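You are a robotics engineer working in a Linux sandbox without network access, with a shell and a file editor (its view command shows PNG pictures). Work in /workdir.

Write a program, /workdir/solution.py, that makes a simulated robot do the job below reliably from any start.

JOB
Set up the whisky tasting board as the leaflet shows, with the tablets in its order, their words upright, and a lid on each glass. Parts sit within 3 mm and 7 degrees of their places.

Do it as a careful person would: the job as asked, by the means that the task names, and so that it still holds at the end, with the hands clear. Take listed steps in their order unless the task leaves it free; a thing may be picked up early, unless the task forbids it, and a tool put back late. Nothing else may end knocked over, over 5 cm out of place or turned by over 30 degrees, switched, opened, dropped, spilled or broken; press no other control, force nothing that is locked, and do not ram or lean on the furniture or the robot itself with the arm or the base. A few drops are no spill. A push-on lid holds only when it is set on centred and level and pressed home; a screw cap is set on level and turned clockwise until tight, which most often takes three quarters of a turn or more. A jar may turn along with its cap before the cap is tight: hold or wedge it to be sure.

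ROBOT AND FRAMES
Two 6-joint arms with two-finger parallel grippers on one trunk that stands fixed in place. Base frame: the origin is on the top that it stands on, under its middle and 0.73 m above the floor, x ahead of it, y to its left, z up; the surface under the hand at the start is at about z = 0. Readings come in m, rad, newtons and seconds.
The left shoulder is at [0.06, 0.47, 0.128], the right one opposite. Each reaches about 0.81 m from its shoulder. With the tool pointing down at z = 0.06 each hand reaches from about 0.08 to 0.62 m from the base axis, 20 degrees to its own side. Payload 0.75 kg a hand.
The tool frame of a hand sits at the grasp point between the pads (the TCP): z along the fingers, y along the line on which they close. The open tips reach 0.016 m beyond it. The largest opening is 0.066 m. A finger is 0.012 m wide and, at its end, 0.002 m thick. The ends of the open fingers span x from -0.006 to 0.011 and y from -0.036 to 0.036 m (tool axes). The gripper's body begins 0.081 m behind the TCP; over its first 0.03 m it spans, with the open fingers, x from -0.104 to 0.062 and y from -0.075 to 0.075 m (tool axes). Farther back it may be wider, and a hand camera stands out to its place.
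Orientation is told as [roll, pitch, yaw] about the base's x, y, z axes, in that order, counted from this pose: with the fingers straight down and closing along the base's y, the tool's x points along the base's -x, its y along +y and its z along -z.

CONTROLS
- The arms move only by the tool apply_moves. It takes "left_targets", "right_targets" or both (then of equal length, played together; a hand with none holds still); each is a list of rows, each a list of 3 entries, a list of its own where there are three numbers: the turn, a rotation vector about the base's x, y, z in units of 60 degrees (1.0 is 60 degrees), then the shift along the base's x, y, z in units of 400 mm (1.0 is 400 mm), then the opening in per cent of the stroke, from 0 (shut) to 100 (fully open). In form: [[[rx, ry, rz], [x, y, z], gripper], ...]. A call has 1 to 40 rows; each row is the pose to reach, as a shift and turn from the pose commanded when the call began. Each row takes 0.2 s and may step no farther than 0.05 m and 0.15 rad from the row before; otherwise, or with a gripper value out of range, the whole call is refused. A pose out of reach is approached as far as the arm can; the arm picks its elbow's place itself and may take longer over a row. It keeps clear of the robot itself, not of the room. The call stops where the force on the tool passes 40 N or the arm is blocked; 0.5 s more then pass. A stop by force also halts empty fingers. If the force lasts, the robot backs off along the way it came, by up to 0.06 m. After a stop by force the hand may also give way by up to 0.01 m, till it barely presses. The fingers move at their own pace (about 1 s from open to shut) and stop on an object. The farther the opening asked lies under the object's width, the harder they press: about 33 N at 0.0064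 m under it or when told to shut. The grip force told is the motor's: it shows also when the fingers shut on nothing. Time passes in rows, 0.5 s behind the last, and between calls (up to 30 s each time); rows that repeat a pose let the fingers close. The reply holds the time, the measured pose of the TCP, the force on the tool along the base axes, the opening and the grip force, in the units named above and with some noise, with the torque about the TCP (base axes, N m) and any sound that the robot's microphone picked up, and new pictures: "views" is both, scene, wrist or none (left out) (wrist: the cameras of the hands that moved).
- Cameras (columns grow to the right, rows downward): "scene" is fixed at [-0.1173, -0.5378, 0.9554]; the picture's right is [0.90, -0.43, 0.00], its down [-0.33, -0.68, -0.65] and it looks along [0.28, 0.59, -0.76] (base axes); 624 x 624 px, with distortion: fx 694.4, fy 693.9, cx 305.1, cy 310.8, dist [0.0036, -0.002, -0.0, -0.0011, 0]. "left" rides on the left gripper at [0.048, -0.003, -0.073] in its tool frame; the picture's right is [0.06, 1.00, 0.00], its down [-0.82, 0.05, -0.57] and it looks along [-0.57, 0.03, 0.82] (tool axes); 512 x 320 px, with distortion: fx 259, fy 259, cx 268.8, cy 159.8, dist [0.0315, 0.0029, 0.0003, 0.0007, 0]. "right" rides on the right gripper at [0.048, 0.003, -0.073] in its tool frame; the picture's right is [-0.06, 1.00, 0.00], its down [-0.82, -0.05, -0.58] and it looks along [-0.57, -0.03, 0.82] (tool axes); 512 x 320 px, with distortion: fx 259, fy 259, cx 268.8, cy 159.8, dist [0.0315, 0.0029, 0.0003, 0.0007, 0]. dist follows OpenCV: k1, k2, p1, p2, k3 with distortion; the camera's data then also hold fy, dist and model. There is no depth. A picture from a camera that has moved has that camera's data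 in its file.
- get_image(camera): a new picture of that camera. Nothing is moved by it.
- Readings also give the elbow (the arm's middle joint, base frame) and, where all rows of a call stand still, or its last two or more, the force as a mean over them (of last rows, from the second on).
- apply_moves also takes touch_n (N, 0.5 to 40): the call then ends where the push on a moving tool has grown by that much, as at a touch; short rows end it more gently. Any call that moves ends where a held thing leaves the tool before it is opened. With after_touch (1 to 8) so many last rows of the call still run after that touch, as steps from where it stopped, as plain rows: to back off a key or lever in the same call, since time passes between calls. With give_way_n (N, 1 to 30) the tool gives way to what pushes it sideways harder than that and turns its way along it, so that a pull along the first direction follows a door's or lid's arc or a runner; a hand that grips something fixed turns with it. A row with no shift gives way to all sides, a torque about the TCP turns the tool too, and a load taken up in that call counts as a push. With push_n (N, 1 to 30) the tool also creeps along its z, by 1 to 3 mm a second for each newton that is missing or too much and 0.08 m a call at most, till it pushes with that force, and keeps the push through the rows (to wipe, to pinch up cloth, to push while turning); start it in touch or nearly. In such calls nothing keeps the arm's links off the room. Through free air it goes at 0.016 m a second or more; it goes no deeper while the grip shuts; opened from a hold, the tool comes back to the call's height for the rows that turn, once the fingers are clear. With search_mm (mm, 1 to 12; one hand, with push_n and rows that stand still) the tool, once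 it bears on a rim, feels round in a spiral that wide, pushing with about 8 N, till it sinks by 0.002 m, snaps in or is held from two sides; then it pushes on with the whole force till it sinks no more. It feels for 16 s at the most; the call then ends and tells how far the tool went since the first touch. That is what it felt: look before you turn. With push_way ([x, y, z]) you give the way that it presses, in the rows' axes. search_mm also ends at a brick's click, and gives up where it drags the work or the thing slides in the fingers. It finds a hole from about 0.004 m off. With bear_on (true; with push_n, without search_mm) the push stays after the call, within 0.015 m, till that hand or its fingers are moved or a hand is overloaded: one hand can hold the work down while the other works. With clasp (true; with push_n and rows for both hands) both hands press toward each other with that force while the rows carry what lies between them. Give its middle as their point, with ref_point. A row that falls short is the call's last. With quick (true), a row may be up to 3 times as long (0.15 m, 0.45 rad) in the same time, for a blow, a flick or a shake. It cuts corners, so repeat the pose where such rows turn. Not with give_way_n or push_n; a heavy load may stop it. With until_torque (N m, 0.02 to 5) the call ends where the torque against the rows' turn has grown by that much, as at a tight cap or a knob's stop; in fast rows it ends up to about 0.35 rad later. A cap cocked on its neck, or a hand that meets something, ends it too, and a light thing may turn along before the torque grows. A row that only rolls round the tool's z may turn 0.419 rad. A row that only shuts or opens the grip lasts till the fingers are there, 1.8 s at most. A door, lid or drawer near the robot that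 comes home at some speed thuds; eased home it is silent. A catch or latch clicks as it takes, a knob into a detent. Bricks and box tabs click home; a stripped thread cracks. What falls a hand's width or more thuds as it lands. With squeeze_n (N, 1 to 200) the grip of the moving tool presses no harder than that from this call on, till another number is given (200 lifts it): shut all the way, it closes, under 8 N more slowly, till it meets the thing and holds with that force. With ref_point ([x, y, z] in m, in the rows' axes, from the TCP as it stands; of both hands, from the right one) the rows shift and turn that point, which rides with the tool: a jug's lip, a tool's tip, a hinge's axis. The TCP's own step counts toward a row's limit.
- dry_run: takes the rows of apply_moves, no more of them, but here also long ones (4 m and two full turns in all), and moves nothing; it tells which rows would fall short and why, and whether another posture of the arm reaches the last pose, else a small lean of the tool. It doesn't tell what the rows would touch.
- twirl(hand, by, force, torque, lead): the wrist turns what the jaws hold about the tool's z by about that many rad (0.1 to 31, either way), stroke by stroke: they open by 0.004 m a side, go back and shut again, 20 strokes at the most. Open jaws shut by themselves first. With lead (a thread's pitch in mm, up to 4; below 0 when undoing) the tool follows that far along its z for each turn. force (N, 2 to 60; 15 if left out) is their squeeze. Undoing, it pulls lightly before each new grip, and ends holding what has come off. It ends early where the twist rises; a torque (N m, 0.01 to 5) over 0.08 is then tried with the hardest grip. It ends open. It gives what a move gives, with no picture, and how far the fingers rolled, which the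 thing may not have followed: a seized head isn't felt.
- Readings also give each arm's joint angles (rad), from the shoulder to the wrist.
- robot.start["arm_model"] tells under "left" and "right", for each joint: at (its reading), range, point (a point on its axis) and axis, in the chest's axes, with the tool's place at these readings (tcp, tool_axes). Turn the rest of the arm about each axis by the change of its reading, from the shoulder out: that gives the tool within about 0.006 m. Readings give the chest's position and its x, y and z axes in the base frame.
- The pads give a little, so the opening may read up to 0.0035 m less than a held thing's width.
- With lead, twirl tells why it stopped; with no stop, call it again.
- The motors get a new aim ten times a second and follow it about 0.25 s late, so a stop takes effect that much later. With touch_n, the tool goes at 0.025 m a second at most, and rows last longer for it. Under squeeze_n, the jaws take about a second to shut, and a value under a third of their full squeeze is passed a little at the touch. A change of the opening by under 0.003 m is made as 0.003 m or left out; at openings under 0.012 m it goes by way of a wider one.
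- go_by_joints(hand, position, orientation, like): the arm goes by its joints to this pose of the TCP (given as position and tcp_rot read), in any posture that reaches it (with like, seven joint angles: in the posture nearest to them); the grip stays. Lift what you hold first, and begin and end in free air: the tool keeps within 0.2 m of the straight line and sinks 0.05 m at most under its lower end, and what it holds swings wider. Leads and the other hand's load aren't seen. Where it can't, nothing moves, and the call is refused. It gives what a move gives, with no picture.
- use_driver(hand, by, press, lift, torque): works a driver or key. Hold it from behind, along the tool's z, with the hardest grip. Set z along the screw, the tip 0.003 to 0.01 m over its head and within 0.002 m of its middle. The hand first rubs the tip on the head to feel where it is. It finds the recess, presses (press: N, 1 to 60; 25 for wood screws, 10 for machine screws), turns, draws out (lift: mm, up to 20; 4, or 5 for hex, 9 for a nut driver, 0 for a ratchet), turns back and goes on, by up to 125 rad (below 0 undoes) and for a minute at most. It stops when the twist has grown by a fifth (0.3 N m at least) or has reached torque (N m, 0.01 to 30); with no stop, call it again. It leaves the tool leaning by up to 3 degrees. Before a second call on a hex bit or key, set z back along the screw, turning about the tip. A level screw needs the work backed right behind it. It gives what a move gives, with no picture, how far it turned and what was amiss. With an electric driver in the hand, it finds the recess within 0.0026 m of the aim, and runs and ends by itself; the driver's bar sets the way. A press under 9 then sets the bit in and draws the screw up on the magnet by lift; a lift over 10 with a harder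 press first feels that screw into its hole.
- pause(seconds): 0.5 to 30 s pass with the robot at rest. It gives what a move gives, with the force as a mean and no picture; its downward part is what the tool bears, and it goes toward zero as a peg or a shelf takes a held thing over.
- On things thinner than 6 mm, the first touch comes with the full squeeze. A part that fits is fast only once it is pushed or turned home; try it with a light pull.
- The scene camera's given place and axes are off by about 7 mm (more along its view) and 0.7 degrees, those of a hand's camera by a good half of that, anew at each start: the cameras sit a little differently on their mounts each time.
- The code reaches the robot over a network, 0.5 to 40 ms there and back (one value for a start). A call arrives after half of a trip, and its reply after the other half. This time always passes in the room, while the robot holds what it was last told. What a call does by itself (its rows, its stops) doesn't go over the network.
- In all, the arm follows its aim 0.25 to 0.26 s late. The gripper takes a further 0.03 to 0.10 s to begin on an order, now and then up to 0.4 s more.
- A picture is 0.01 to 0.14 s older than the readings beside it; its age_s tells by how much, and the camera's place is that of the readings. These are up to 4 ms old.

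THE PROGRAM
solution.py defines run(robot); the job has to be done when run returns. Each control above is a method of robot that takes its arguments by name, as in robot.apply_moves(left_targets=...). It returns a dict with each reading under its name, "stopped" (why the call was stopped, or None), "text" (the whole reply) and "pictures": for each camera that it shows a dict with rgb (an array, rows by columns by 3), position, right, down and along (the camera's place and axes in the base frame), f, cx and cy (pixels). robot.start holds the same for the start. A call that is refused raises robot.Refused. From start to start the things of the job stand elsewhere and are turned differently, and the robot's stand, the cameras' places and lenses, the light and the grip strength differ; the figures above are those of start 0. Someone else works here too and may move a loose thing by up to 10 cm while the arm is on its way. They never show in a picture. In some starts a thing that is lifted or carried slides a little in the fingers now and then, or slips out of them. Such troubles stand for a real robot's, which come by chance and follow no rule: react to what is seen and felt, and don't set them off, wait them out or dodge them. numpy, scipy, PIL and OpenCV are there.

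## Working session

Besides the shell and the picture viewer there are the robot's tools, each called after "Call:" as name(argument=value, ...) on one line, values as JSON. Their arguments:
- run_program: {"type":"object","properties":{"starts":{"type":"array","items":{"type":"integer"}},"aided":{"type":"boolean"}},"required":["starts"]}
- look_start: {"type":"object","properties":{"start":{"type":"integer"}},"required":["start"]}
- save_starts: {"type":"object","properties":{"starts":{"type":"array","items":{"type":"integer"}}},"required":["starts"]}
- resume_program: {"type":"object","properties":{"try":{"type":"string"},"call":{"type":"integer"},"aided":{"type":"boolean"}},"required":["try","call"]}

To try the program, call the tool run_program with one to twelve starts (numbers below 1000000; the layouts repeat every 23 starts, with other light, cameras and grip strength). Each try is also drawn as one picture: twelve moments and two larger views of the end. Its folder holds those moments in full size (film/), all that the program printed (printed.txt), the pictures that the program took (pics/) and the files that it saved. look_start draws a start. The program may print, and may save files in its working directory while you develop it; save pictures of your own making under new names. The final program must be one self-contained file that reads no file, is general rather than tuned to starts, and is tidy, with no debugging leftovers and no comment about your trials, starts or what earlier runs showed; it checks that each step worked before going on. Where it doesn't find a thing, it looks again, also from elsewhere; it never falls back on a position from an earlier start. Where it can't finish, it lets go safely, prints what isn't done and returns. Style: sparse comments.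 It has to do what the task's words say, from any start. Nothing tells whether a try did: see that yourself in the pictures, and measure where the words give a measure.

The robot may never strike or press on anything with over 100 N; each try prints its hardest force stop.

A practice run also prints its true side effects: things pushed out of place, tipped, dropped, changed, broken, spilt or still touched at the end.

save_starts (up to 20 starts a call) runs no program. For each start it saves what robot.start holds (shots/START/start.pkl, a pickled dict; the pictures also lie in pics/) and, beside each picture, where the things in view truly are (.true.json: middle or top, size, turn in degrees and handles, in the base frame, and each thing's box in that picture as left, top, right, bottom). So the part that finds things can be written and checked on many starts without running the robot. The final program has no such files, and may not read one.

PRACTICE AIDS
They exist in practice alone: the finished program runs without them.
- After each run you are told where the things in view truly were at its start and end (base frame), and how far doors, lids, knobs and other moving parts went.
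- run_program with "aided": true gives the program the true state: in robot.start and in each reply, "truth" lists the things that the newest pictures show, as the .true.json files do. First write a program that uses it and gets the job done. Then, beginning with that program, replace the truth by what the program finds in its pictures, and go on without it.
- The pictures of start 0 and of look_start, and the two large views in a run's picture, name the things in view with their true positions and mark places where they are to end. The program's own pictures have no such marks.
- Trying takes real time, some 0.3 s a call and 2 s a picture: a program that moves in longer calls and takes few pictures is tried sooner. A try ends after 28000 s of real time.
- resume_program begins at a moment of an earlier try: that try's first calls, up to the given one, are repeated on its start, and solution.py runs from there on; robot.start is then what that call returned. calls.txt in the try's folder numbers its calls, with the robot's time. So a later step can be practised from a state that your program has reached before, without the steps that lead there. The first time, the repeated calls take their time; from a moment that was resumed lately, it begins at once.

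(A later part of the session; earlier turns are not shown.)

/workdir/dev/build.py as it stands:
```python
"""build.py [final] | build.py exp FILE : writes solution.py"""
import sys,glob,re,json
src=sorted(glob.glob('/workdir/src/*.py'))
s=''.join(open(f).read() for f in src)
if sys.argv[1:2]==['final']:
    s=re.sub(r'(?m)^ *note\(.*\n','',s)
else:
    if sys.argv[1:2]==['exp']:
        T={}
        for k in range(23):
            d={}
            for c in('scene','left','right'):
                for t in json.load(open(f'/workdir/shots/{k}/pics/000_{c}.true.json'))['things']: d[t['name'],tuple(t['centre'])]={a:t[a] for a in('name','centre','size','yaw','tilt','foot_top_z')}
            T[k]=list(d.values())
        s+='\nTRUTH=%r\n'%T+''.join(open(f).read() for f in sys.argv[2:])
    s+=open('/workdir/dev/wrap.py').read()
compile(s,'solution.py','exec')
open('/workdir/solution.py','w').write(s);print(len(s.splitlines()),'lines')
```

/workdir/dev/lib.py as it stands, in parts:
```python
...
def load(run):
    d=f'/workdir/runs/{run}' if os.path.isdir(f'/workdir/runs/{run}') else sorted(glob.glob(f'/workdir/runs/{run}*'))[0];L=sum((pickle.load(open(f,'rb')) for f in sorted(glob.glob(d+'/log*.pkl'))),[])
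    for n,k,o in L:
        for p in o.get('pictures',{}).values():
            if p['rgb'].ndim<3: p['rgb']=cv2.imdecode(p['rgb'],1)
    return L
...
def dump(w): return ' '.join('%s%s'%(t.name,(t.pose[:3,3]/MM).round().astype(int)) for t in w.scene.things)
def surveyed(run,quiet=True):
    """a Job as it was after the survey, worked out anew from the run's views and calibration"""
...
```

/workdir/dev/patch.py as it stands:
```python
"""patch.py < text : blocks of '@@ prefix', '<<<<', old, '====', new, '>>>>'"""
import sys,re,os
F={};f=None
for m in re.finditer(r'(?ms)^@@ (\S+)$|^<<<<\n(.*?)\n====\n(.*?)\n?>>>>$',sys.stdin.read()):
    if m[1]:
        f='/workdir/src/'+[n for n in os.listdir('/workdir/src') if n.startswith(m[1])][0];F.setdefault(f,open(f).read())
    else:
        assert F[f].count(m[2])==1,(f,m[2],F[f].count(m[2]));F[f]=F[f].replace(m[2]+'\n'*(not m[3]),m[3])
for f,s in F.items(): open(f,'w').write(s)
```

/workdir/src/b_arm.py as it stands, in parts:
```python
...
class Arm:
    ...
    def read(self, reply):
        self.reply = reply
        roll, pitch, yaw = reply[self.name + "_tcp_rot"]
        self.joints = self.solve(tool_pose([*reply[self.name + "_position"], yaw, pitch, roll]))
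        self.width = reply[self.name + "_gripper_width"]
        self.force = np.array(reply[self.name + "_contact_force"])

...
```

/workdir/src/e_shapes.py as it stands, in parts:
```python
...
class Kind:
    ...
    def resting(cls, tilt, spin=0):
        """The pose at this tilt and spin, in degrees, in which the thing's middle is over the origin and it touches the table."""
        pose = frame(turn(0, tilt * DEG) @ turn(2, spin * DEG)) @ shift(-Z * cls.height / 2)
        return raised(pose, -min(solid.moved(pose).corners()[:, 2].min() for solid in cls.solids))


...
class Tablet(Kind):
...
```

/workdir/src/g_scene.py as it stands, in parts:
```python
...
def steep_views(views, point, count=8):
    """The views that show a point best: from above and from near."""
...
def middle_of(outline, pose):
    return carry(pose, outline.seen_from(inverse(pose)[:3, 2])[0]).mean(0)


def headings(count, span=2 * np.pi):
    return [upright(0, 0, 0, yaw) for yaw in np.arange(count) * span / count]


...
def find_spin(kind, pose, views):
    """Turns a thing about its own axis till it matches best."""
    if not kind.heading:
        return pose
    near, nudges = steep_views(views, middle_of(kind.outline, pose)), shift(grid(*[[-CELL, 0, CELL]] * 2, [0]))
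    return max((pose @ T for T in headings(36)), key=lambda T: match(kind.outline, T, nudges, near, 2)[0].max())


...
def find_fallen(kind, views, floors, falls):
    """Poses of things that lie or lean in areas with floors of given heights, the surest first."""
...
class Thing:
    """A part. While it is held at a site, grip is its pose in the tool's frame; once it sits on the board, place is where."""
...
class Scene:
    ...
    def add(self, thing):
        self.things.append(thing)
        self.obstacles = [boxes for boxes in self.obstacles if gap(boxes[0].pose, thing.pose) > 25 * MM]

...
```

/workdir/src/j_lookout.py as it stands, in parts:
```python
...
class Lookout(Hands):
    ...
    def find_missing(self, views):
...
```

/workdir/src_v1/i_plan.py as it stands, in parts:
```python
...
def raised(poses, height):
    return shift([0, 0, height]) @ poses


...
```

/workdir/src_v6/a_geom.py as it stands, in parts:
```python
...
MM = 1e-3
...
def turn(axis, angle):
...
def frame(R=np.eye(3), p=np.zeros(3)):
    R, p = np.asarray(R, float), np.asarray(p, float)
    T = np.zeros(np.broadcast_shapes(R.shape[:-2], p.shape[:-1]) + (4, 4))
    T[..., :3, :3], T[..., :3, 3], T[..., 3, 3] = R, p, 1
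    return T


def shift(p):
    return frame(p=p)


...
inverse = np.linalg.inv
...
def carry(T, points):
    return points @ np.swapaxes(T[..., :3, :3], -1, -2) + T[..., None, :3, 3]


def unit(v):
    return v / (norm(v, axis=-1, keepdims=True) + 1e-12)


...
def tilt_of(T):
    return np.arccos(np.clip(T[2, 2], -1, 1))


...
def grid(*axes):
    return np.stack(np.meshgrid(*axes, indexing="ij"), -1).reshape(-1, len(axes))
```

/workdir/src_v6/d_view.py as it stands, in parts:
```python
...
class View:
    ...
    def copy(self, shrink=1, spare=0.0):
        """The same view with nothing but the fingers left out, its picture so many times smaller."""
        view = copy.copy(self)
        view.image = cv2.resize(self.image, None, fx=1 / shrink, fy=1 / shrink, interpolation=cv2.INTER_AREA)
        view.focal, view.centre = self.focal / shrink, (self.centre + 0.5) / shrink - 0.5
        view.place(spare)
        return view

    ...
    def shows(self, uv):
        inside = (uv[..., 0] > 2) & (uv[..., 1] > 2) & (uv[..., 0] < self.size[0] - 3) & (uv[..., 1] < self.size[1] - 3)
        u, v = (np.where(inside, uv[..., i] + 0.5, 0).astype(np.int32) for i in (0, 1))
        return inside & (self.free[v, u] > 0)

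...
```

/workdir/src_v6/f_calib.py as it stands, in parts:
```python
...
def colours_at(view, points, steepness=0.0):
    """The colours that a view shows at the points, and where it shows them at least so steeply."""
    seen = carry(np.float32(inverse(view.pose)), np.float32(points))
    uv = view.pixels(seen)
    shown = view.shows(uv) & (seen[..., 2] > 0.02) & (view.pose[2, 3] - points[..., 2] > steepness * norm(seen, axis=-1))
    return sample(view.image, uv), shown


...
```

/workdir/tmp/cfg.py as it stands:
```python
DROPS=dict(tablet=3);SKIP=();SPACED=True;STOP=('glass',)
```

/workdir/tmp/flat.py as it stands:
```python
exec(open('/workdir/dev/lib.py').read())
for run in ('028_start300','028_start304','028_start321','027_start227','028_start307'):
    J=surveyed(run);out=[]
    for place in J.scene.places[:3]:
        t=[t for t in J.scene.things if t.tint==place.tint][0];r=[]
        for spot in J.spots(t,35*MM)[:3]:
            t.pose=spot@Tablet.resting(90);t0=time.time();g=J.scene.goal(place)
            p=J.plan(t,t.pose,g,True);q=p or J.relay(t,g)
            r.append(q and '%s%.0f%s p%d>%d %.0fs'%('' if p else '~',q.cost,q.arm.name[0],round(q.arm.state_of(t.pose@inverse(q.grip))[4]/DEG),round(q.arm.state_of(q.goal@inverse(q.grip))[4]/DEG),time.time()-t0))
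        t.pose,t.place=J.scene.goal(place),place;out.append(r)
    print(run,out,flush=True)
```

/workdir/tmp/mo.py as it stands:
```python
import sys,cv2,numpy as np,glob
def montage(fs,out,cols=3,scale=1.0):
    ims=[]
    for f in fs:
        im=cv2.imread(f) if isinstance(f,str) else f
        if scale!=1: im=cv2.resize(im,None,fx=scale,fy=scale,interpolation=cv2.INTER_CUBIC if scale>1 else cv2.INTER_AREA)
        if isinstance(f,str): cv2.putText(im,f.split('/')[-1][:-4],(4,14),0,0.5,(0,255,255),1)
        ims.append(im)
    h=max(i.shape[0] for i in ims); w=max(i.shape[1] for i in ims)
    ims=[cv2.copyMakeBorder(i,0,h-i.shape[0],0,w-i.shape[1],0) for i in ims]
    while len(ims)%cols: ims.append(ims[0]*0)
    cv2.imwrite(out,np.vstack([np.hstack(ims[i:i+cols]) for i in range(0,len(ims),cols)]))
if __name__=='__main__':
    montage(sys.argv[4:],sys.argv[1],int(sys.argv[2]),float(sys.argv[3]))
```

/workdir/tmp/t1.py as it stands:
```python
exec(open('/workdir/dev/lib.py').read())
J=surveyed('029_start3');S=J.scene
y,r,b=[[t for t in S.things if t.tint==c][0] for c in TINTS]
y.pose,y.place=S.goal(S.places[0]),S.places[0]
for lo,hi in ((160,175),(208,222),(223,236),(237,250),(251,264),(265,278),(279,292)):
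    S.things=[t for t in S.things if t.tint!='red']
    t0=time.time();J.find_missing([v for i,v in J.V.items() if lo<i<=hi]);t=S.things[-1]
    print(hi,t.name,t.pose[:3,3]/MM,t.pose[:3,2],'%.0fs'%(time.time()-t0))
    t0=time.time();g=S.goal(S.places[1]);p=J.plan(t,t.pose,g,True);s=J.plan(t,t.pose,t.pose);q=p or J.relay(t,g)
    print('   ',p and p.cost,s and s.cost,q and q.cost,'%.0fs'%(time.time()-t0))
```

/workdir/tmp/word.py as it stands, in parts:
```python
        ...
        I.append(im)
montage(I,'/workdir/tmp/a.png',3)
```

```bash
cd /workdir && grep -n "def colours_at" -A32 src/*.py | cut -d- -f3- ; cat > tmp/t3.py <<'E'
exec(open('/workdir/dev/lib.py').read())
cases=[]
fw=find_word
def find_word(pose,views):
    cases.append((pose,views,cur));return pose
for run,L in (('029_start3',[('yellow',95,112),('red',160,175),('red',208,222),('red',251,264)]),('029_start0',[('yellow',97,113),('red',215,231),('blue',313,329)]),('029_start1',[('yellow',94,110),('red',164,180),('blue',230,246)]),('029_start4',[('yellow',93,109),('red',230,246),('blue',294,310)])):
    J=surveyed(run);S=J.scene
    for tint,lo,hi in L:
        old=list(S.things);S.things=[t for t in S.things if t.tint!=tint];cur=tint;n=len(cases)
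        J.find_missing([v for i,v in J.V.items() if lo<i<=hi]);del cases[n+1:];S.things=old
out=[]
for pose,views,tint in cases:
    vs=steep_views(views,middle_of(Tablet.side_outline,pose))
    for v in vs: v.o=None;v.maps={};v.arm.robot=None;v.arm.reply=None
    out.append((pose,vs,tint))
pickle.dump(out,open("tmp/words.pkl","wb"))
E
python3 tmp/t3.py
```

```text
src/f_calib.py:82:def colours_at(view, points, steepness=0.0):
    """The colours that a view shows at the points, and where it shows them at least so steeply."""
    seen = carry(np.float32(inverse(view.pose)), np.float32(points))
    uv = view.pixels(seen)
    shown = view.shows(uv) & (seen[..., 2] > 0.02) & (view.pose[2, 3] - points[..., 2] > steepness * norm(seen, axis=-1))
    return sample(view.image, uv), shown


def vote(views, height, test):
    """For each cell at this height, the share of the views in which its colour passes the test, and their number."""
    points = np.dstack([MAP_XY, np.full(MAP_XY.shape[:2], height)])
    votes, counts = np.zeros((2,) + points.shape[:2], np.float32)
    for view in views:
        colours, shown = colours_at(view, points, 0.55)
        votes += shown * test(view, colours)
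        counts += shown
    return votes / (counts + 0.5), counts


def peaks(scores, spacing, count):
    """The highest cells of a map that lie at least so far apart."""
    scores, found = scores.copy(), []
    for _ in range(count):
        found.append(np.unravel_index(scores.argmax(), scores.shape))
        scores[norm(MAP_XY - MAP_XY[found[-1]], axis=-1) < spacing] = -np.inf
    return found


def is_wood(view, colours):
    red, blue = np.moveaxis(hues(colours), -1, 0)
    return (red > 0.17) & (red < 0.5) & (blue < -0.3) & (colours[..., 0] > 70)


fallen? tablet [(0.86, [284.0, 304.0, 1.0], 0), (0.85, [284.0, 304.0, 1.0], 0), (0.85, [284.0, 304.0, 1.0], 0), (0.85, [284.0, 304.0, 1.0], 1)]
fallen? tablet [(0.86, [228.0, 192.0, 19.0], 2), (0.86, [228.0, 192.0, 18.0], 2), (0.86, [227.0, 192.0, 19.0], 2), (0.86, [228.0, 192.0, 19.0], 2)]
fallen? tablet [(0.77, [276.0, 197.0, 9.0], 96), (0.75, [277.0, 197.0, 4.0], 91), (0.74, [277.0, 197.0, 4.0], 91), (0.73, [273.0, 240.0, 5.0], 86)]
fallen? tablet [(0.72, [277.0, 196.0, 4.0], 85), (0.72, [276.0, 196.0, 4.0], 86), (0.71, [276.0, 196.0, 5.0], 86), (0.71, [277.0, 201.0, -11.0], 66)]
fallen? tablet [(0.88, [274.0, 212.0, 5.0], 91), (0.88, [274.0, 212.0, 5.0], 91), (0.85, [268.0, 255.0, 5.0], 93), (0.85, [268.0, 255.0, 5.0], 93)]
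fallen? tablet [(0.82, [281.0, 182.0, 2.0], 88), (0.81, [281.0, 181.0, 2.0], 88), (0.81, [280.0, 180.0, 10.0], 100), (0.8, [258.0, 201.0, 9.0], 101)]
fallen? tablet [(0.83, [390.0, 201.0, 29.0], 94), (0.83, [393.0, 170.0, 30.0], 93), (0.83, [390.0, 201.0, 29.0], 93), (0.83, [390.0, 201.0, 29.0], 93)]
fallen? tablet [(0.88, [258.0, 254.0, 0.0], 1), (0.87, [258.0, 254.0, 1.0], 1), (0.87, [258.0, 254.0, 1.0], 1), (0.69, [245.0, 250.0, 4.0], 20)]
fallen? tablet [(0.85, [275.0, 179.0, 1.0], 1), (0.85, [275.0, 179.0, 1.0], 2), (0.85, [275.0, 179.0, 1.0], 1), (0.85, [275.0, 179.0, 1.0], 1)]
fallen? tablet [(0.83, [349.0, 136.0, 24.0], 3), (0.83, [349.0, 136.0, 24.0], 3), (0.83, [349.0, 136.0, 24.0], 4), (0.83, [349.0, 136.0, 24.0], 4)]
fallen? tablet [(0.84, [226.0, 265.0, 18.0], 1), (0.83, [226.0, 265.0, 18.0], 1), (0.64, [223.0, 264.0, 8.0], 6), (0.57, [263.0, 10.0, -8.0], 38)]
fallen? tablet [(0.82, [287.0, 180.0, 0.0], 1), (0.82, [287.0, 180.0, 0.0], 1), (0.82, [287.0, 180.0, 0.0], 1), (0.82, [288.0, 180.0, 0.0], 2)]
fallen? tablet [(0.85, [236.0, 151.0, 7.0], 94), (0.85, [236.0, 151.0, 7.0], 95), (0.85, [236.0, 151.0, 7.0], 94), (0.85, [236.0, 151.0, 7.0], 94)]
```

```bash
cd /workdir && cat > tmp/t4.py <<'E'
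exec(open('/workdir/dev/lib.py').read())
rows=[]
for pose,vs,tint in pickle.load(open('tmp/words.pkl','rb')):
    r=[]
    for v in vs:
        eye=(inverse(pose)@v.pose)[:3,3];face=3*np.sign(eye[1])
        P=grid(np.arange(46,-2,-.6),[face],np.arange(-24,24,.6))[:,::-1].reshape(80,80,3)*MM
        c,ok=colours_at(v,carry(pose,P));im=(c*ok[...,None])[...,::-1].clip(0,255).astype(np.uint8).copy()
        cv2.putText(im,'%.2f'%abs(unit(eye)[1]),(2,76),0,.35,(255,255,255));r.append(im)
    rows.append(np.vstack(r+[0*r[0]]*(8-len(r))))
cv2.imwrite('tmp/a.png',np.hstack(rows))
E
python3 tmp/t4.py
```

```text
(no output)
```

View /workdir/tmp/a.png

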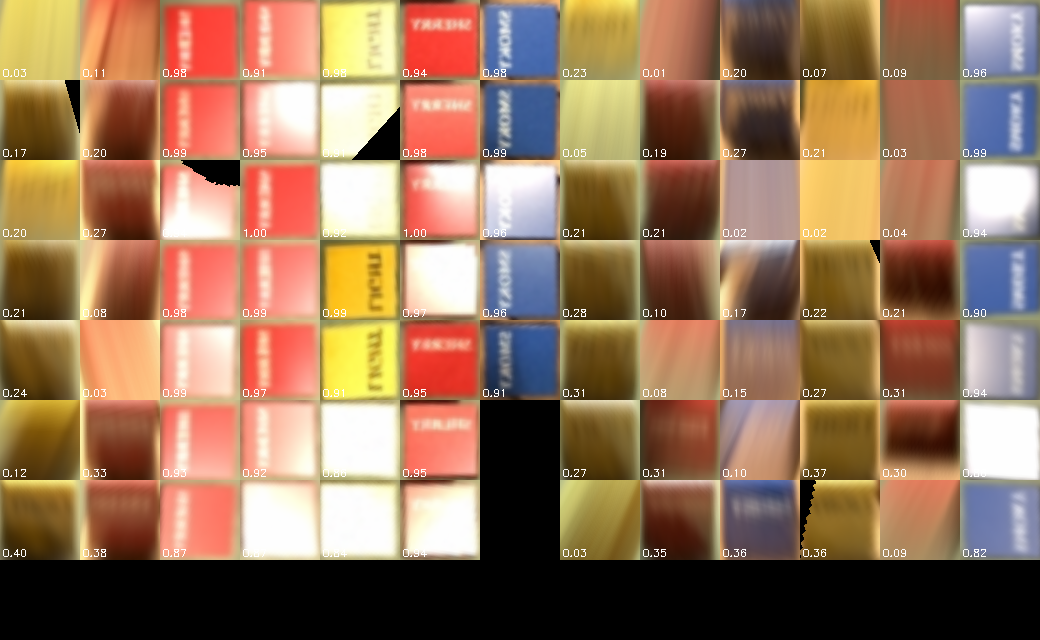

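```bash
cd /workdir && cat > tmp/t4.py <<'E'
exec(open('/workdir/dev/lib.py').read())
def clar(pose,vs,k,zs,xs):
    total=W=0
    for view in vs:
        facing=unit((inverse(pose)@view.pose)[:3,3])[1]
        rows=grid(zs,[3*np.sign(facing)],xs)[:,::-1].reshape(3,-1,3)*MM
        c,ok=colours_at(view,carry(pose,rows));w=ok.all()*abs(facing)**k
        total+=w*np.log(c.mean((1,2))+15)@[-1,2,-1];W+=w
    return total/W
m=shift(Z*.022)
for pose,vs,tint in pickle.load(open('tmp/words.pkl','rb')):
    P=pose@m@frame(turn(1,np.arange(4)*np.pi/2))@inverse(m)
    print('%6s'%tint,*[np.array([clar(p,vs,k,zs,xs) for p in P]) for k,zs,xs in ((0,(23,25,30.5,32.5,38,40),range(-15,16,2)),(4,(23,25,30.5,32.5,38,40),range(-15,16,2)),(4,(24,26,31,33,38,39),range(-12,13,2)))])
E
python3 tmp/t4.py
```

```text
yellow [-0.16 -0.03 -0.   -0.04] [-0.22 -0.04 -0.06 -0.  ] [-0.17  0.03 -0.07  0.01]
   red [ 0.08 -0.03 -0.02 -0.1 ] [ 0.18 -0.01 -0.05 -0.11] [ 0.18 -0.01 -0.04 -0.07]
   red [0.03 0.   0.03 0.48] [0.03 0.   0.03 0.5 ] [0.02 0.   0.02 0.51]
   red [0.02 0.01 0.03 0.45] [0.03 0.01 0.03 0.48] [0.02 0.01 0.02 0.48]
yellow [-0.01 -0.18 -0.    0.01] [-0.02 -0.19 -0.    0.01] [-0.01 -0.18  0.01  0.01]
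   red [0.37 0.02 0.01 0.03] [0.36 0.02 0.01 0.03] [0.36 0.02 0.   0.02]
  blue [0.05 0.01 0.01 0.77] [0.05 0.01 0.01 0.79] [ 0.04  0.01 -0.04  0.75]
yellow [-0.14 -0.03 -0.01 -0.03] [-0.21 -0.07 -0.01 -0.03] [-0.16 -0.03 -0.02  0.  ]
   red [ 0.02 -0.06 -0.04 -0.02] [ 0.14 -0.01 -0.08  0.02] [ 0.14  0.02 -0.08 -0.  ]
  blue [ 0.1  -0.06 -0.04 -0.06] [ 0.34 -0.05 -0.04 -0.04] [ 0.31 -0.04 -0.02 -0.06]
yellow [-0.14 -0.07  0.01 -0.  ] [-0.24 -0.03  0.03 -0.05] [-0.2  -0.01  0.02 -0.02]
   red [ 0.02  0.04 -0.1  -0.01] [ 0.11  0.09 -0.15 -0.  ] [ 0.12  0.09 -0.07  0.  ]
  blue [0.01 0.45 0.04 0.01] [0.01 0.49 0.05 0.01] [-0.01  0.49  0.03  0.01]
```

```bash
cd /workdir && python3 dev/patch.py <<'E'
@@ g_
<<<<
    """Turns a thing about its own axis till it matches best."""
    if not kind.heading:
====
    """Turns a jug about its own axis till it matches best."""
    if kind is not Jug:
>>>>
<<<<
def find_word(pose, views):
    """Turns a tablet in its plane till its word, which stands above its middle, is where it shows."""
    def clarity(pose):
        total = 0.0
        for view in steep_views(views, middle_of(Tablet.side_outline, pose)):
            face = 3 * np.sign((inverse(pose) @ view.pose)[1, 3])
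            rows = grid((23, 25, 30.5, 32.5, 38, 40), [face], range(-15, 16, 2))[:, ::-1].reshape(3, -1, 3) * MM
            colours, shown = colours_at(view, carry(pose, rows))
            total += shown.all() * np.log(colours.mean((1, 2)) + 15) @ [-1, 2, -1]
        return abs(total)
====
def find_word(tint, pose, views):
    """Turns a tablet in its plane till its word is where it shows: above the middle, dark on yellow and else light."""
    def clarity(pose):
        total, weights = 0.0, 1e-4
        for view in steep_views(views, middle_of(Tablet.side_outline, pose)):
            facing = unit((inverse(pose) @ view.pose)[:3, 3])[1]
            rows = grid((24, 26, 31, 33, 38, 39), [3 * np.sign(facing)], range(-12, 13, 2))[:, ::-1].reshape(3, -1, 3) * MM
            colours, shown = colours_at(view, carry(pose, rows))
            weight = shown.all() * facing ** 4
            total, weights = total + weight * np.log(colours.mean((1, 2)) + 15) @ [-1, 2, -1], weights + weight
        return total / weights * (-1 if tint == "yellow" else 1) + 0.05 * pose[2, 2]
>>>>
<<<<
    poses = [pose for merit, pose in finds if merit > max(kind.least, 0.55)]
    return [find_word(pose, views) if kind is Tablet else find_spin(kind, pose, views) for pose in poses]
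====
    return [find_spin(kind, pose, views) for merit, pose in finds if merit > max(kind.least, 0.55)]
>>>>
@@ j_
<<<<
                for pose in find_fallen(Tablet, views, floors, Tablet.falls)[:1]:
                    scene.add(Thing(Tablet, pose, tint))
====
                for pose in find_fallen(Tablet, views, floors, Tablet.falls)[:1]:
                    scene.add(Thing(Tablet, find_word(tint, pose, views), tint))
>>>>
@@ e_
<<<<
    falls, lying = [(0, 0), (25, 0), (45, 0), (60, 0), (75, 0), (90, 0), (22, 90), (45, 90)], (90, 0)
====
    falls, lying, righting = [(0, 0), (25, 0), (45, 0), (60, 0), (75, 0), (90, 0), (22, 90), (45, 90)], (90, 0), 0
>>>>
@@ k_
<<<<
        kind = thing.kind
        choices = [[origin]] if tilt_of(origin) < 0.1 else []
        if kind is not Tablet:
            spots = self.spots(thing, 45 * MM)
            choices += [spots, [spot @ kind.resting(kind.righting) for spot in spots]]
====
        kind, spots = thing.kind, self.spots(thing, 45 * MM)
        choices = [[origin]] if tilt_of(origin) < 0.1 else []
        choices += [spots, [spot @ kind.resting(kind.righting) for spot in spots]]
>>>>
@@ l_
<<<<
        A tablet is laid flat. Any other fallen thing may be let go aslant, to right itself, or be laid where it can be stood up.
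====
        A fallen thing may also be let go aslant, to right itself, or be laid where it can be stood up.
>>>>
<<<<
        stages, lying = [(spot, spot, goal, 1) for spot in spots], kind.resting(*kind.lying)
        if kind is Tablet:
            stages = [(spot @ T @ lying, spot @ T @ lying, goal, 1) for spot in spots for T in headings(2)]
        elif thing.fallen:
            aslant = kind.resting(kind.righting)
====
        stages = [(spot, spot, goal, 1) for spot in spots]
        if thing.fallen:
            lying, aslant = raised(kind.resting(*kind.lying), 3 * MM), kind.resting(kind.righting)
>>>>
E
sed -i '1{/^$/d}' src/i_plan.py; head -8 src/i_plan.py; head -5 src/h_motion.py; grep -n "spot @ lying" src/l_job.py
```

```text
# ---------------------------------------------------------------- choosing grips

PITCHES = np.array([0, 10, -10, 20, -20, 30, -30, 40, -40, 48, -48]) * DEG

Plan = namedtuple("Plan", "cost arm site grip goal")




# ---------------------------------------------------------------- moving and looking round

CRUISE = 0.19
42:            stages += [(spot @ lying, spot @ lying, spot @ aslant, 3) for spot in self.spots(thing, 15 * MM + kind.height / 2, clear_of)]
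```

```bash
cd /workdir && sed -i '1i\\' src/i_plan.py && python3 dev/patch.py <<'E'
@@ l_
<<<<
            lying, aslant = raised(kind.resting(*kind.lying), 3 * MM), kind.resting(kind.righting)
====
            lying, aslant = kind.resting(*kind.lying), kind.resting(kind.righting)
>>>>
<<<<
            stages += [(spot @ lying, spot @ lying, spot @ aslant, 3) for spot in self.spots(thing, 15 * MM + kind.height / 2, clear_of)]
====
            stages += [(raised(spot @ lying, 3 * MM), spot @ lying, spot @ aslant, 3)
                       for spot in self.spots(thing, 15 * MM + kind.height / 2, clear_of)]
>>>>
E
head -4 src/i_plan.py; python3 tmp/t1.py 2>&1 | grep -v fallen; python3 tmp/flat.py
```

```text
# ---------------------------------------------------------------- choosing grips

175 red tablet [227.73 191.97  18.52] [-0.04  0.    1.  ] 12s
    1.224680154571978 0.05628059281872527 1.224680154571978 0s
222 red tablet [252.63 217.13   5.52] [1.   0.07 0.05] 13s
    None 4.414567549487053 18.222190841973724 7s
236 red tablet [252.99 216.97   5.23] [ 0.99  0.09 -0.06] 11s
    None 12.197673742141511 22.258937121712624 6s
250 red tablet [252.83 216.47   6.49] [ 0.99  0.09 -0.05] 14s
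    None 6.119918862222771 None 8s
264 red tablet [252.89 216.64   3.97] [0.99 0.07 0.08] 13s
    None 5.833940879645377 20.269646642693044 6s
278 red tablet [252.54 218.04   6.51] [ 1.    0.06 -0.06] 13s
    None 6.699851601785375 22.77750688264741 7s
292 red tablet [253.07 216.66   4.4 ] [1.   0.08 0.03] 13s
    None 4.563242879311586 19.13375958619736 5s
028_start300 [['~22r p-30>-30 4s', '~19l p-10>-10 5s', None], ['~20r p-30>-30 5s', '16l p-48>42 0s', '~19l p-20>-20 6s'], ['~21r p-20>-20 7s', '16l p-48>42 0s', '~21r p-40>-40 6s']]
028_start304 [['~20l p-20>-20 8s', None, '~10l p-40>50 7s'], ['~18l p-10>-10 6s', '~20l p-10>-10 8s', '16l p-48>42 0s'], ['~20l p-30>-30 5s', '~11r p-40>50 10s', '~20l p-10>-10 7s']]
028_start321 [['~20r p-10>-10 6s', None, '~20l p-10>-10 5s'], [None, '16l p-48>42 0s', None], ['16l p-48>42 0s', '~19l p0>0 5s', '~18r p-10>-10 7s']]
027_start227 [['~19l p-10>-10 5s', '~21r p-10>-10 6s', None], ['14l p-48>42 0s', '14l p-48>42 0s', '~12r p-40>50 4s'], ['~21r p-30>-30 5s', '~18l p-10>-10 7s', '~21r p-10>-10 6s']]
028_start307 [[None, '~19l p-10>-10 6s', '~19l p-10>-10 6s'], ['~19r p0>0 10s', '16l p-48>42 0s', '~18l p0>0 8s'], ['~19r p-20>-20 7s', '18l p-40>50 0s', '20l p-48>42 0s']]
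```

```bash
cd /workdir && python3 dev/build.py exp tmp/drop.py tmp/cfg.py
```

```text
2256 lines
```

Call:
run_program(starts=[3,2,5,7,16], aided=true)

```text
start 3: the program ran to its end; ended at 864 s after 466 calls; force stops 0; side effects: none; picture: runs/030_start3/film.png
truly, at the start (base frame, m): tasting board middle [0.37, 0.177, 0.012], turned -89.0 degrees; nosing glass middle [0.096, 0.194, 0.063], turned 102.0 degrees; nosing lid middle [0.245, 0.089, 0.013], turned 88.0 degrees; yellow tablet middle [0.213, 0.27, 0.027], turned -90.0 degrees; nosing glass middle [0.486, 0.428, 0.063], turned -5.0 degrees; nosing lid middle [0.06, 0.097, 0.013], turned 44.0 degrees; red tablet middle [0.213, 0.2, 0.027], turned -90.0 degrees; nosing glass middle [0.223, -0.007, 0.063], turned 84.0 degrees; nosing lid middle [0.116, -0.074, 0.013], turned 170.0 degrees; blue tablet middle [0.213, 0.34, 0.027], turned -90.0 degrees; little jug middle [0.143, 0.105, 0.034], turned 80.0 degrees; perished seal middle [0.408, -0.49, 0.004], turned 90.0 degrees; optic top middle [0.408, -0.41, 0.01], turned 90.0 degrees; sight glass middle [0.408, -0.33, 0.026], turned 90.0 degrees; new seal middle [0.278, -0.49, 0.004], turned 90.0 degrees; optic leaflet middle [0.577, -0.37, 0.133], turned -90.0 degrees
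truly, at the end (base frame, m): tasting board middle [0.369, 0.178, 0.012], turned -89.0 degrees; nosing glass middle [0.096, 0.194, 0.063], turned 102.0 degrees; nosing lid middle [0.245, 0.089, 0.013], turned 88.0 degrees; yellow tablet middle [0.326, 0.301, 0.031], turned 90.0 degrees; nosing glass middle [0.486, 0.428, 0.063], turned -5.0 degrees; nosing lid middle [0.06, 0.097, 0.013], turned 44.0 degrees; red tablet middle [0.328, 0.223, 0.031], turned 91.0 degrees; nosing glass middle [0.223, -0.007, 0.063], turned 84.0 degrees; nosing lid middle [0.116, -0.074, 0.013], turned 170.0 degrees; blue tablet middle [0.33, 0.143, 0.031], turned 91.0 degrees; little jug middle [0.143, 0.105, 0.034], turned 80.0 degrees; optic top middle [0.408, -0.41, 0.01], turned 90.0 degrees; sight glass middle [0.408, -0.33, 0.026], turned 90.0 degrees; new seal middle [0.278, -0.49, 0.004], turned 90.0 degrees; perished seal middle [0.408, -0.49, 0.004], turned 90.0 degrees; optic leaflet middle [0.577, -0.37, 0.133], turned -90.0 degrees
Looking again, since carrying was stopped: injected drop row 3.
Looking again, since no way was found to bring the yellow tablet.
Looking again, since carrying was stopped: injected drop row 3.
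Looking again, since carrying was stopped: injected drop row 9.

start 2: the program ran to its end; ended at 655 s after 358 calls; force stops 0; side effects: none; picture: runs/030_start2/film.png
truly, at the start (base frame, m): tasting board middle [0.394, 0.156, 0.012], turned 81.0 degrees; nosing glass middle [0.338, 0.487, 0.063], turned -76.0 degrees; nosing lid middle [0.258, 0.497, 0.013], turned 104.0 degrees; yellow tablet middle [0.263, 0.27, 0.027], turned -90.0 degrees; nosing glass middle [0.452, 0.462, 0.063], turned -20.0 degrees; nosing lid middle [0.183, 0.208, 0.013], turned 29.0 degrees; red tablet middle [0.263, 0.2, 0.027], turned -90.0 degrees; nosing glass middle [0.352, -0.113, 0.063], turned 111.0 degrees; nosing lid middle [0.148, -0.077, 0.013], turned -18.0 degrees; blue tablet middle [0.263, 0.34, 0.027], turned -90.0 degrees; little jug middle [0.221, 0.066, 0.034], turned -163.0 degrees; perished seal middle [0.458, -0.49, 0.004], turned 90.0 degrees; optic top middle [0.458, -0.41, 0.01], turned 90.0 degrees; sight glass middle [0.458, -0.33, 0.026], turned 90.0 degrees; optic leaflet middle [0.627, -0.37, 0.133], turned -90.0 degrees; corked nut middle [0.458, -0.26, 0.021], turned 90.0 degrees
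truly, at the end (base frame, m): tasting board middle [0.394, 0.156, 0.012], turned 81.0 degrees; nosing glass middle [0.338, 0.487, 0.063], turned -76.0 degrees; nosing lid middle [0.258, 0.497, 0.013], turned 104.0 degrees; yellow tablet middle [0.413, 0.025, 0.031], turned -99.0 degrees; nosing glass middle [0.452, 0.462, 0.063], turned -20.0 degrees; nosing lid middle [0.183, 0.208, 0.013], turned 29.0 degrees; red tablet middle [0.426, 0.105, 0.031], turned 81.0 degrees; nosing glass middle [0.352, -0.113, 0.063], turned 111.0 degrees; nosing lid middle [0.148, -0.077, 0.013], turned -18.0 degrees; blue tablet middle [0.438, 0.183, 0.031], turned 81.0 degrees; little jug middle [0.221, 0.066, 0.034], turned -163.0 degrees; new seal middle [0.328, -0.49, 0.004], turned 90.0 degrees; optic top middle [0.458, -0.41, 0.01], turned 90.0 degrees; sight glass middle [0.458, -0.33, 0.026], turned 90.0 degrees; perished seal middle [0.458, -0.49, 0.004], turned 90.0 degrees; scrap tray middle [0.328, -0.235, 0.011], turned -90.0 degrees
Looking again, since carrying was stopped: injected drop row 14.
Looking again, since carrying was stopped: injected drop row 7.
Looking again, since carrying was stopped: injected drop row 5.

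start 5: the program ran to its end; ended at 720 s after 404 calls; force stops 0; side effects: none; picture: runs/030_start5/film.png
truly, at the start (base frame, m): tasting board middle [0.446, 0.225, 0.012], turned -95.0 degrees; nosing glass middle [0.116, 0.338, 0.063], turned -98.0 degrees; nosing lid middle [0.298, 0.019, 0.013], turned 59.0 degrees; yellow tablet middle [0.263, 0.32, 0.027], turned -90.0 degrees; nosing glass middle [0.297, 0.133, 0.063], turned -51.0 degrees; nosing lid middle [0.349, -0.068, 0.013], turned 73.0 degrees; red tablet middle [0.263, 0.25, 0.027], turned -90.0 degrees; nosing glass middle [0.43, -0.119, 0.063], turned 73.0 degrees; nosing lid middle [0.465, -0.008, 0.013], turned -150.0 degrees; blue tablet middle [0.263, 0.39, 0.027], turned -90.0 degrees; little jug middle [0.106, 0.108, 0.034], turned -158.0 degrees; scrap tray middle [0.328, -0.185, 0.011], turned -90.0 degrees; sight glass middle [0.458, -0.28, 0.026], turned 90.0 degrees; tasting board leaflet middle [0.627, 0.21, 0.133], turned -90.0 degrees
truly, at the end (base frame, m): tasting board middle [0.444, 0.225, 0.012], turned -95.0 degrees; nosing glass middle [0.116, 0.338, 0.063], turned -98.0 degrees; nosing lid middle [0.298, 0.019, 0.013], turned 59.0 degrees; yellow tablet middle [0.414, 0.353, 0.031], turned -95.0 degrees; nosing glass middle [0.297, 0.133, 0.063], turned -51.0 degrees; nosing lid middle [0.349, -0.068, 0.013], turned 73.0 degrees; red tablet middle [0.408, 0.273, 0.031], turned -95.0 degrees; nosing glass middle [0.43, -0.119, 0.063], turned 73.0 degrees; nosing lid middle [0.465, -0.008, 0.013], turned -150.0 degrees; blue tablet middle [0.401, 0.194, 0.031], turned -95.0 degrees; little jug middle [0.106, 0.108, 0.034], turned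 -158.0 degrees; new seal middle [0.328, -0.44, 0.004], turned 90.0 degrees; perished seal middle [0.458, -0.44, 0.004], turned 90.0 degrees; optic top middle [0.458, -0.36, 0.01], turned 90.0 degrees; sight glass middle [0.458, -0.28, 0.026], turned 90.0 degrees; optic leaflet middle [0.627, -0.32, 0.133], turned -90.0 degrees
Looking again, since carrying was stopped: injected drop row 10.
Looking again, since carrying was stopped: injected drop row 3.
Looking again, since carrying was stopped: injected drop row 11.

start 7: the program ran to its end; ended at 582 s after 287 calls; force stops 0; side effects: none; picture: runs/030_start7/film.png
truly, at the start (base frame, m): tasting board middle [0.374, 0.216, 0.012], turned -86.0 degrees; nosing glass middle [0.326, 0.461, 0.063], turned -33.0 degrees; nosing lid middle [0.211, 0.128, 0.013], turned -159.0 degrees; yellow tablet middle [0.213, 0.32, 0.027], turned -90.0 degrees; nosing glass middle [0.487, 0.445, 0.063], turned 63.0 degrees; nosing lid middle [0.257, -0.002, 0.013], turned -122.0 degrees; red tablet middle [0.213, 0.25, 0.027], turned -90.0 degrees; nosing glass middle [0.364, -0.014, 0.063], turned -17.0 degrees; nosing lid middle [0.428, -0.143, 0.013], turned -159.0 degrees; blue tablet middle [0.213, 0.39, 0.027], turned -90.0 degrees; little jug middle [0.131, 0.033, 0.034], turned -149.0 degrees; perished seal middle [0.408, -0.44, 0.004], turned 90.0 degrees; optic top middle [0.408, -0.36, 0.01], turned 90.0 degrees; optic leaflet middle [0.577, -0.32, 0.133], turned -90.0 degrees; sight glass middle [0.408, -0.28, 0.026], turned 90.0 degrees; corked nut middle [0.408, -0.21, 0.021], turned 90.0 degrees
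truly, at the end (base frame, m): tasting board middle [0.374, 0.215, 0.012], turned -86.0 degrees; nosing glass middle [0.326, 0.461, 0.063], turned -33.0 degrees; nosing lid middle [0.211, 0.128, 0.013], turned -159.0 degrees; yellow tablet middle [0.325, 0.337, 0.031], turned -86.0 degrees; nosing glass middle [0.487, 0.445, 0.063], turned 63.0 degrees; nosing lid middle [0.257, -0.002, 0.013], turned -122.0 degrees; red tablet middle [0.331, 0.258, 0.031], turned 94.0 degrees; nosing glass middle [0.364, -0.014, 0.063], turned -17.0 degrees; nosing lid middle [0.428, -0.143, 0.013], turned -159.0 degrees; blue tablet middle [0.337, 0.177, 0.031], turned -86.0 degrees; little jug middle [0.131, 0.033, 0.034], turned -149.0 degrees; perished seal middle [0.408, -0.44, 0.004], turned 90.0 degrees; optic top middle [0.408, -0.36, 0.01], turned 90.0 degrees; sight glass middle [0.408, -0.28, 0.026], turned 90.0 degrees; optic leaflet middle [0.577, -0.32, 0.133], turned -90.0 degrees; corked nut middle [0.408, -0.21, 0.021], turned 90.0 degrees
Looking again, since carrying was stopped: injected drop row 5.
Looking again, since carrying was stopped: injected drop row 6.
Looking again, since carrying was stopped: injected drop row 18.

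start 16: the program ran to its end; ended at 511 s after 251 calls; force stops 0; side effects: none; picture: runs/030_start16/film.png
truly, at the start (base frame, m): tasting board middle [0.384, 0.223, 0.012], turned -104.0 degrees; nosing glass middle [0.296, 0.508, 0.063], turned 75.0 degrees; nosing lid middle [0.343, -0.013, 0.013], turned 93.0 degrees; yellow tablet middle [0.263, 0.32, 0.027], turned -90.0 degrees; nosing glass middle [0.44, 0.456, 0.063], turned -42.0 degrees; nosing lid middle [0.117, 0.347, 0.013], turned 130.0 degrees; red tablet middle [0.263, 0.25, 0.027], turned -90.0 degrees; nosing glass middle [0.445, -0.054, 0.063], turned -40.0 degrees; nosing lid middle [0.141, 0.061, 0.013], turned -171.0 degrees; blue tablet middle [0.263, 0.39, 0.027], turned -90.0 degrees; little jug middle [0.163, -0.058, 0.034], turned 166.0 degrees; perished seal middle [0.458, -0.44, 0.004], turned 90.0 degrees; new seal middle [0.328, -0.44, 0.004], turned 90.0 degrees; optic top middle [0.458, -0.36, 0.01], turned 90.0 degrees; sight glass middle [0.458, -0.28, 0.026], turned 90.0 degrees; optic leaflet middle [0.627, -0.32, 0.133], turned -90.0 degrees
truly, at the end (base frame, m): tasting board middle [0.384, 0.223, 0.012], turned -104.0 degrees; nosing glass middle [0.296, 0.508, 0.063], turned 75.0 degrees; nosing lid middle [0.343, -0.013, 0.013], turned 93.0 degrees; yellow tablet middle [0.376, 0.354, 0.031], turned 76.0 degrees; nosing glass middle [0.44, 0.456, 0.063], turned -42.0 degrees; nosing lid middle [0.117, 0.347, 0.013], turned 130.0 degrees; red tablet middle [0.357, 0.276, 0.031], turned 76.0 degrees; nosing glass middle [0.445, -0.054, 0.063], turned -40.0 degrees; nosing lid middle [0.141, 0.061, 0.013], turned -171.0 degrees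; blue tablet middle [0.35, 0.217, 0.046], turned -109.0 degrees; little jug middle [0.163, -0.058, 0.034], turned 166.0 degrees; new seal middle [0.328, -0.44, 0.004], turned 90.0 degrees; perished seal middle [0.458, -0.44, 0.004], turned 90.0 degrees; optic top middle [0.458, -0.36, 0.01], turned 90.0 degrees; sight glass middle [0.458, -0.28, 0.026], turned 90.0 degrees; optic leaflet middle [0.627, -0.32, 0.133], turned -90.0 degrees
Looking again, since carrying was stopped: injected drop row 3.
Looking again, since carrying was stopped: injected drop row 6.
Looking again, since carrying was stopped: injected drop row 13.
```

```bash
cd /workdir && python3 dev/ev.py 030 | grep -v "^Looking" | cut -c1-170
```

```text
030_start16 Looking again, since carrying was stopped: injected drop row 3.
  93 DROP yellow []
    111 fallen? [(0.79, [274, 307, 19], 1), (0.79, [274, 307, 19], 1)]
    111 yellow tablet left 4 p-10 -9 from [273 306 18 ] to [370 355 9 ] True
    146 red tablet left 0 p-0 0 from [259 251 5] to [351 278 9 ] True
  162 DROP red []
    179 fallen? [(0.86, [301, 268, 1], 1), (0.86, [301, 268, 1], 1)]
    179 red tablet left 1 p0 -0 from [300 268 0] to [351 278 9 ] True
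    218 blue tablet left 0 p0 0 from [258 391 5 ] to [332 200 9 ] True
  233 DROP blue []
030_start2 Looking again, since carrying was stopped: injected drop row 14.
  94 DROP yellow [('tablet', [313, 241, 3], 90)]
    111 fallen? [(0.86, [329, 255, 5], 92), (0.86, [329, 224, 7], 95)]
    111 yellow tablet left 20 p-9 -8 from [328 223 5] to [78 86 6 ] False
    140 yellow tablet left 9 p-48 41 from [78 86 4] to [102 256 0] False
    171 yellow tablet left 2 p10 9 from [101 256 1] to [413 24 9 ] True
    211 red tablet left 1 p-0 -0 from [263 199 5] to [426 103 9 ] True
  226 DROP red []
    243 fallen? [(0.83, [301, 166, 1], 0), (0.82, [301, 166, 1], 0)]
    243 red tablet left 1 p-0 0 from [301 166 0] to [426 103 9 ] True
    286 blue tablet left 1 p-0 -0 from [264 339 4] to [439 182 9 ] True
  303 DROP blue []
    320 fallen? [(0.88, [310, 282, 1], 1), (0.88, [310, 282, 1], 1)]
    320 blue tablet left 1 p0 1 from [310 282 0] to [439 182 9 ] True
030_start3 Looking again, since carrying was stopped: injected drop row 3.
  96 DROP yellow [('tablet', [217, 207, 40], 90)]
    113 fallen? [(0.71, [223, 206, 17], 7), (0.69, [223, 206, 19], 6)]
  113 TROUBLE no way was found to bring the yellow tablet
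    127 fallen? [(0.75, [226, 207, 17], 11), (0.73, [227, 207, 17], 12)]
    127 yellow tablet left 20 p40 -39 from [222 229 39] to [305 369 6 ] False
    159 yellow tablet left 19 p-40 49 from [305 369 3] to [332 300 9 ] True
    197 red tablet left 0 p0 0 from [215 199 5] to [333 220 9 ] True
  211 DROP red [('tablet', [153, 195, 3], 90)]
    228 fallen? [(0.81, [150, 215, 7], 96), (0.8, [169, 176, 4], 88)]
    228 red tablet left 26 p-19 -19 from [139 186 4] to [266 322 6 ] False
    263 red tablet left 10 p-48 41 from [266 322 3 ] to [342 415 0] False
    292 red tablet left 1 p0 0 from [342 415 -0] to [333 220 9 ] True
    326 blue tablet left 1 p10 10 from [219 340 4] to [335 140 9 ] True
  343 DROP blue [('tablet', [297, 371, 3], 90)]
    360 fallen? [(0.77, [326, 369, 4], 92), (0.74, [302, 349, 4], 92)]
    360 blue tablet left 21 p-9 -11 from [325 368 4] to [348 411 6 ] False
    396 blue tablet left 9 p-40 49 from [348 411 3 ] to [291 460 0] False
    431 blue tablet left 1 p-0 -0 from [290 460 -0] to [334 141 9 ] True
030_start5 Looking again, since carrying was stopped: injected drop row 10.
  95 DROP yellow [('tablet', [372, 346, 3], 90)]
    113 fallen? [(0.87, [375, 319, 6], 90), (0.87, [375, 319, 6], 90)]
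    113 yellow tablet left 19 p-10 0 from [398 338 9] to [467 452 6 ] False
    144 yellow tablet left 9 p-40 49 from [467 453 4] to [351 565 0] False
    173 yellow tablet left 2 p10 9 from [352 565 0] to [421 347 9 ] True
    209 red tablet left 0 p-0 0 from [267 246 5] to [414 267 9 ] True
  227 DROP red []
    244 fallen? [(0.84, [296, 245, 0], 0), (0.84, [296, 246, 0], 0)]
    244 red tablet left 1 p-0 0 from [295 245 0] to [414 267 9 ] True
    279 blue tablet left 0 p0 -0 from [268 386 3] to [407 188 9 ] True
  295 DROP blue [('tablet', [352, 263, 3], 90)]
    312 fallen? [(0.86, [379, 255, 6], 95), (0.85, [336, 263, 3], 88)]
    312 blue tablet left 12 p-47 47 from [378 254 6] to [336 391 0] False
    340 blue tablet left 1 p-0 -0 from [336 391 0 ] to [407 188 9 ] True
030_start7 Looking again, since carrying was stopped: injected drop row 5.
  92 DROP yellow [('tablet', [244, 320, 13], 58)]
    110 fallen? [(0.83, [241, 340, 13], 91), (0.83, [241, 340, 13], 91)]
    110 yellow tablet left 6 p-47 11 from [259 317 1] to [322 335 9 ] True
    147 red tablet left 0 p-0 0 from [209 247 5] to [327 255 9 ] True
  161 DROP red []
    178 fallen? [(0.86, [268, 262, 0], 1), (0.86, [268, 262, 0], 1)]
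    178 red tablet left 1 p-0 0 from [268 261 0 ] to [327 255 9 ] True
    215 blue tablet left 0 p0 -0 from [209 387 5] to [333 175 9 ] True
  230 DROP blue [('tablet', [337, 178, 38], 24)]
    247 fallen? [(0.78, [334, 167, 18], 23), (0.78, [334, 167, 18], 23)]
    247 blue tablet left 4 p0 -0 from [334 167 17] to [333 175 9 ] True
```

```bash
cd /workdir && awk '$1>=233' runs/030_start16/notes.txt | grep -v arrived | cut -c1-200; python3 dev/show.py 030_start16 238 240 242 244 246 248 250 251 -s 0.9
```

```text
233 DROPPED blue tablet at [259.2  391.68  41.73] []
233 STOPPED left injected drop row 13 []
233 TROUBLE carrying was stopped: injected drop row 13
233 let go 0.00
236 anchor left False [ 0.7  0.7 -0.  -1.   0.8 -4.6]
250 board again 0.97 2060 [ 0.  -0.   0.   0.1  0.1 -0.2]
250 refit glass [0.84, 0.84] 138 [ 0.1  0.1 -0.1  0.3  0.3  0.4] 
250 refit lid [0.98, 0.98] 286 [-0.  -0.   0.   0.1  0.6  0.4] 
250 refit lid [0.97, 0.98] 305 [-0.  -0.1 -0.   0.1  0.2 -0.8] 
250 refit lid [0.91, 0.91] 335 [ 0.1  0.  -0.  -0.2  0.4 -0.5] 
250 refit blue tablet [0.79, 0.79] 448 [-0.1  0.1 -2.4  1.3 -0.5 -2.1] 
250 PLACED blue tablet [-0.1  0.1 -2.4  1.3 -0.5 -2.1]
250 STATE glass[434 459  -1] glass[291 509  -2] glass[441 -52   1] lid[137  62   0] lid[340 -11   1] lid[112 348  -1] jug[171 -59   1] yellow tablet[371 356   9] red tablet[352 278   9] blue tablet[33
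```

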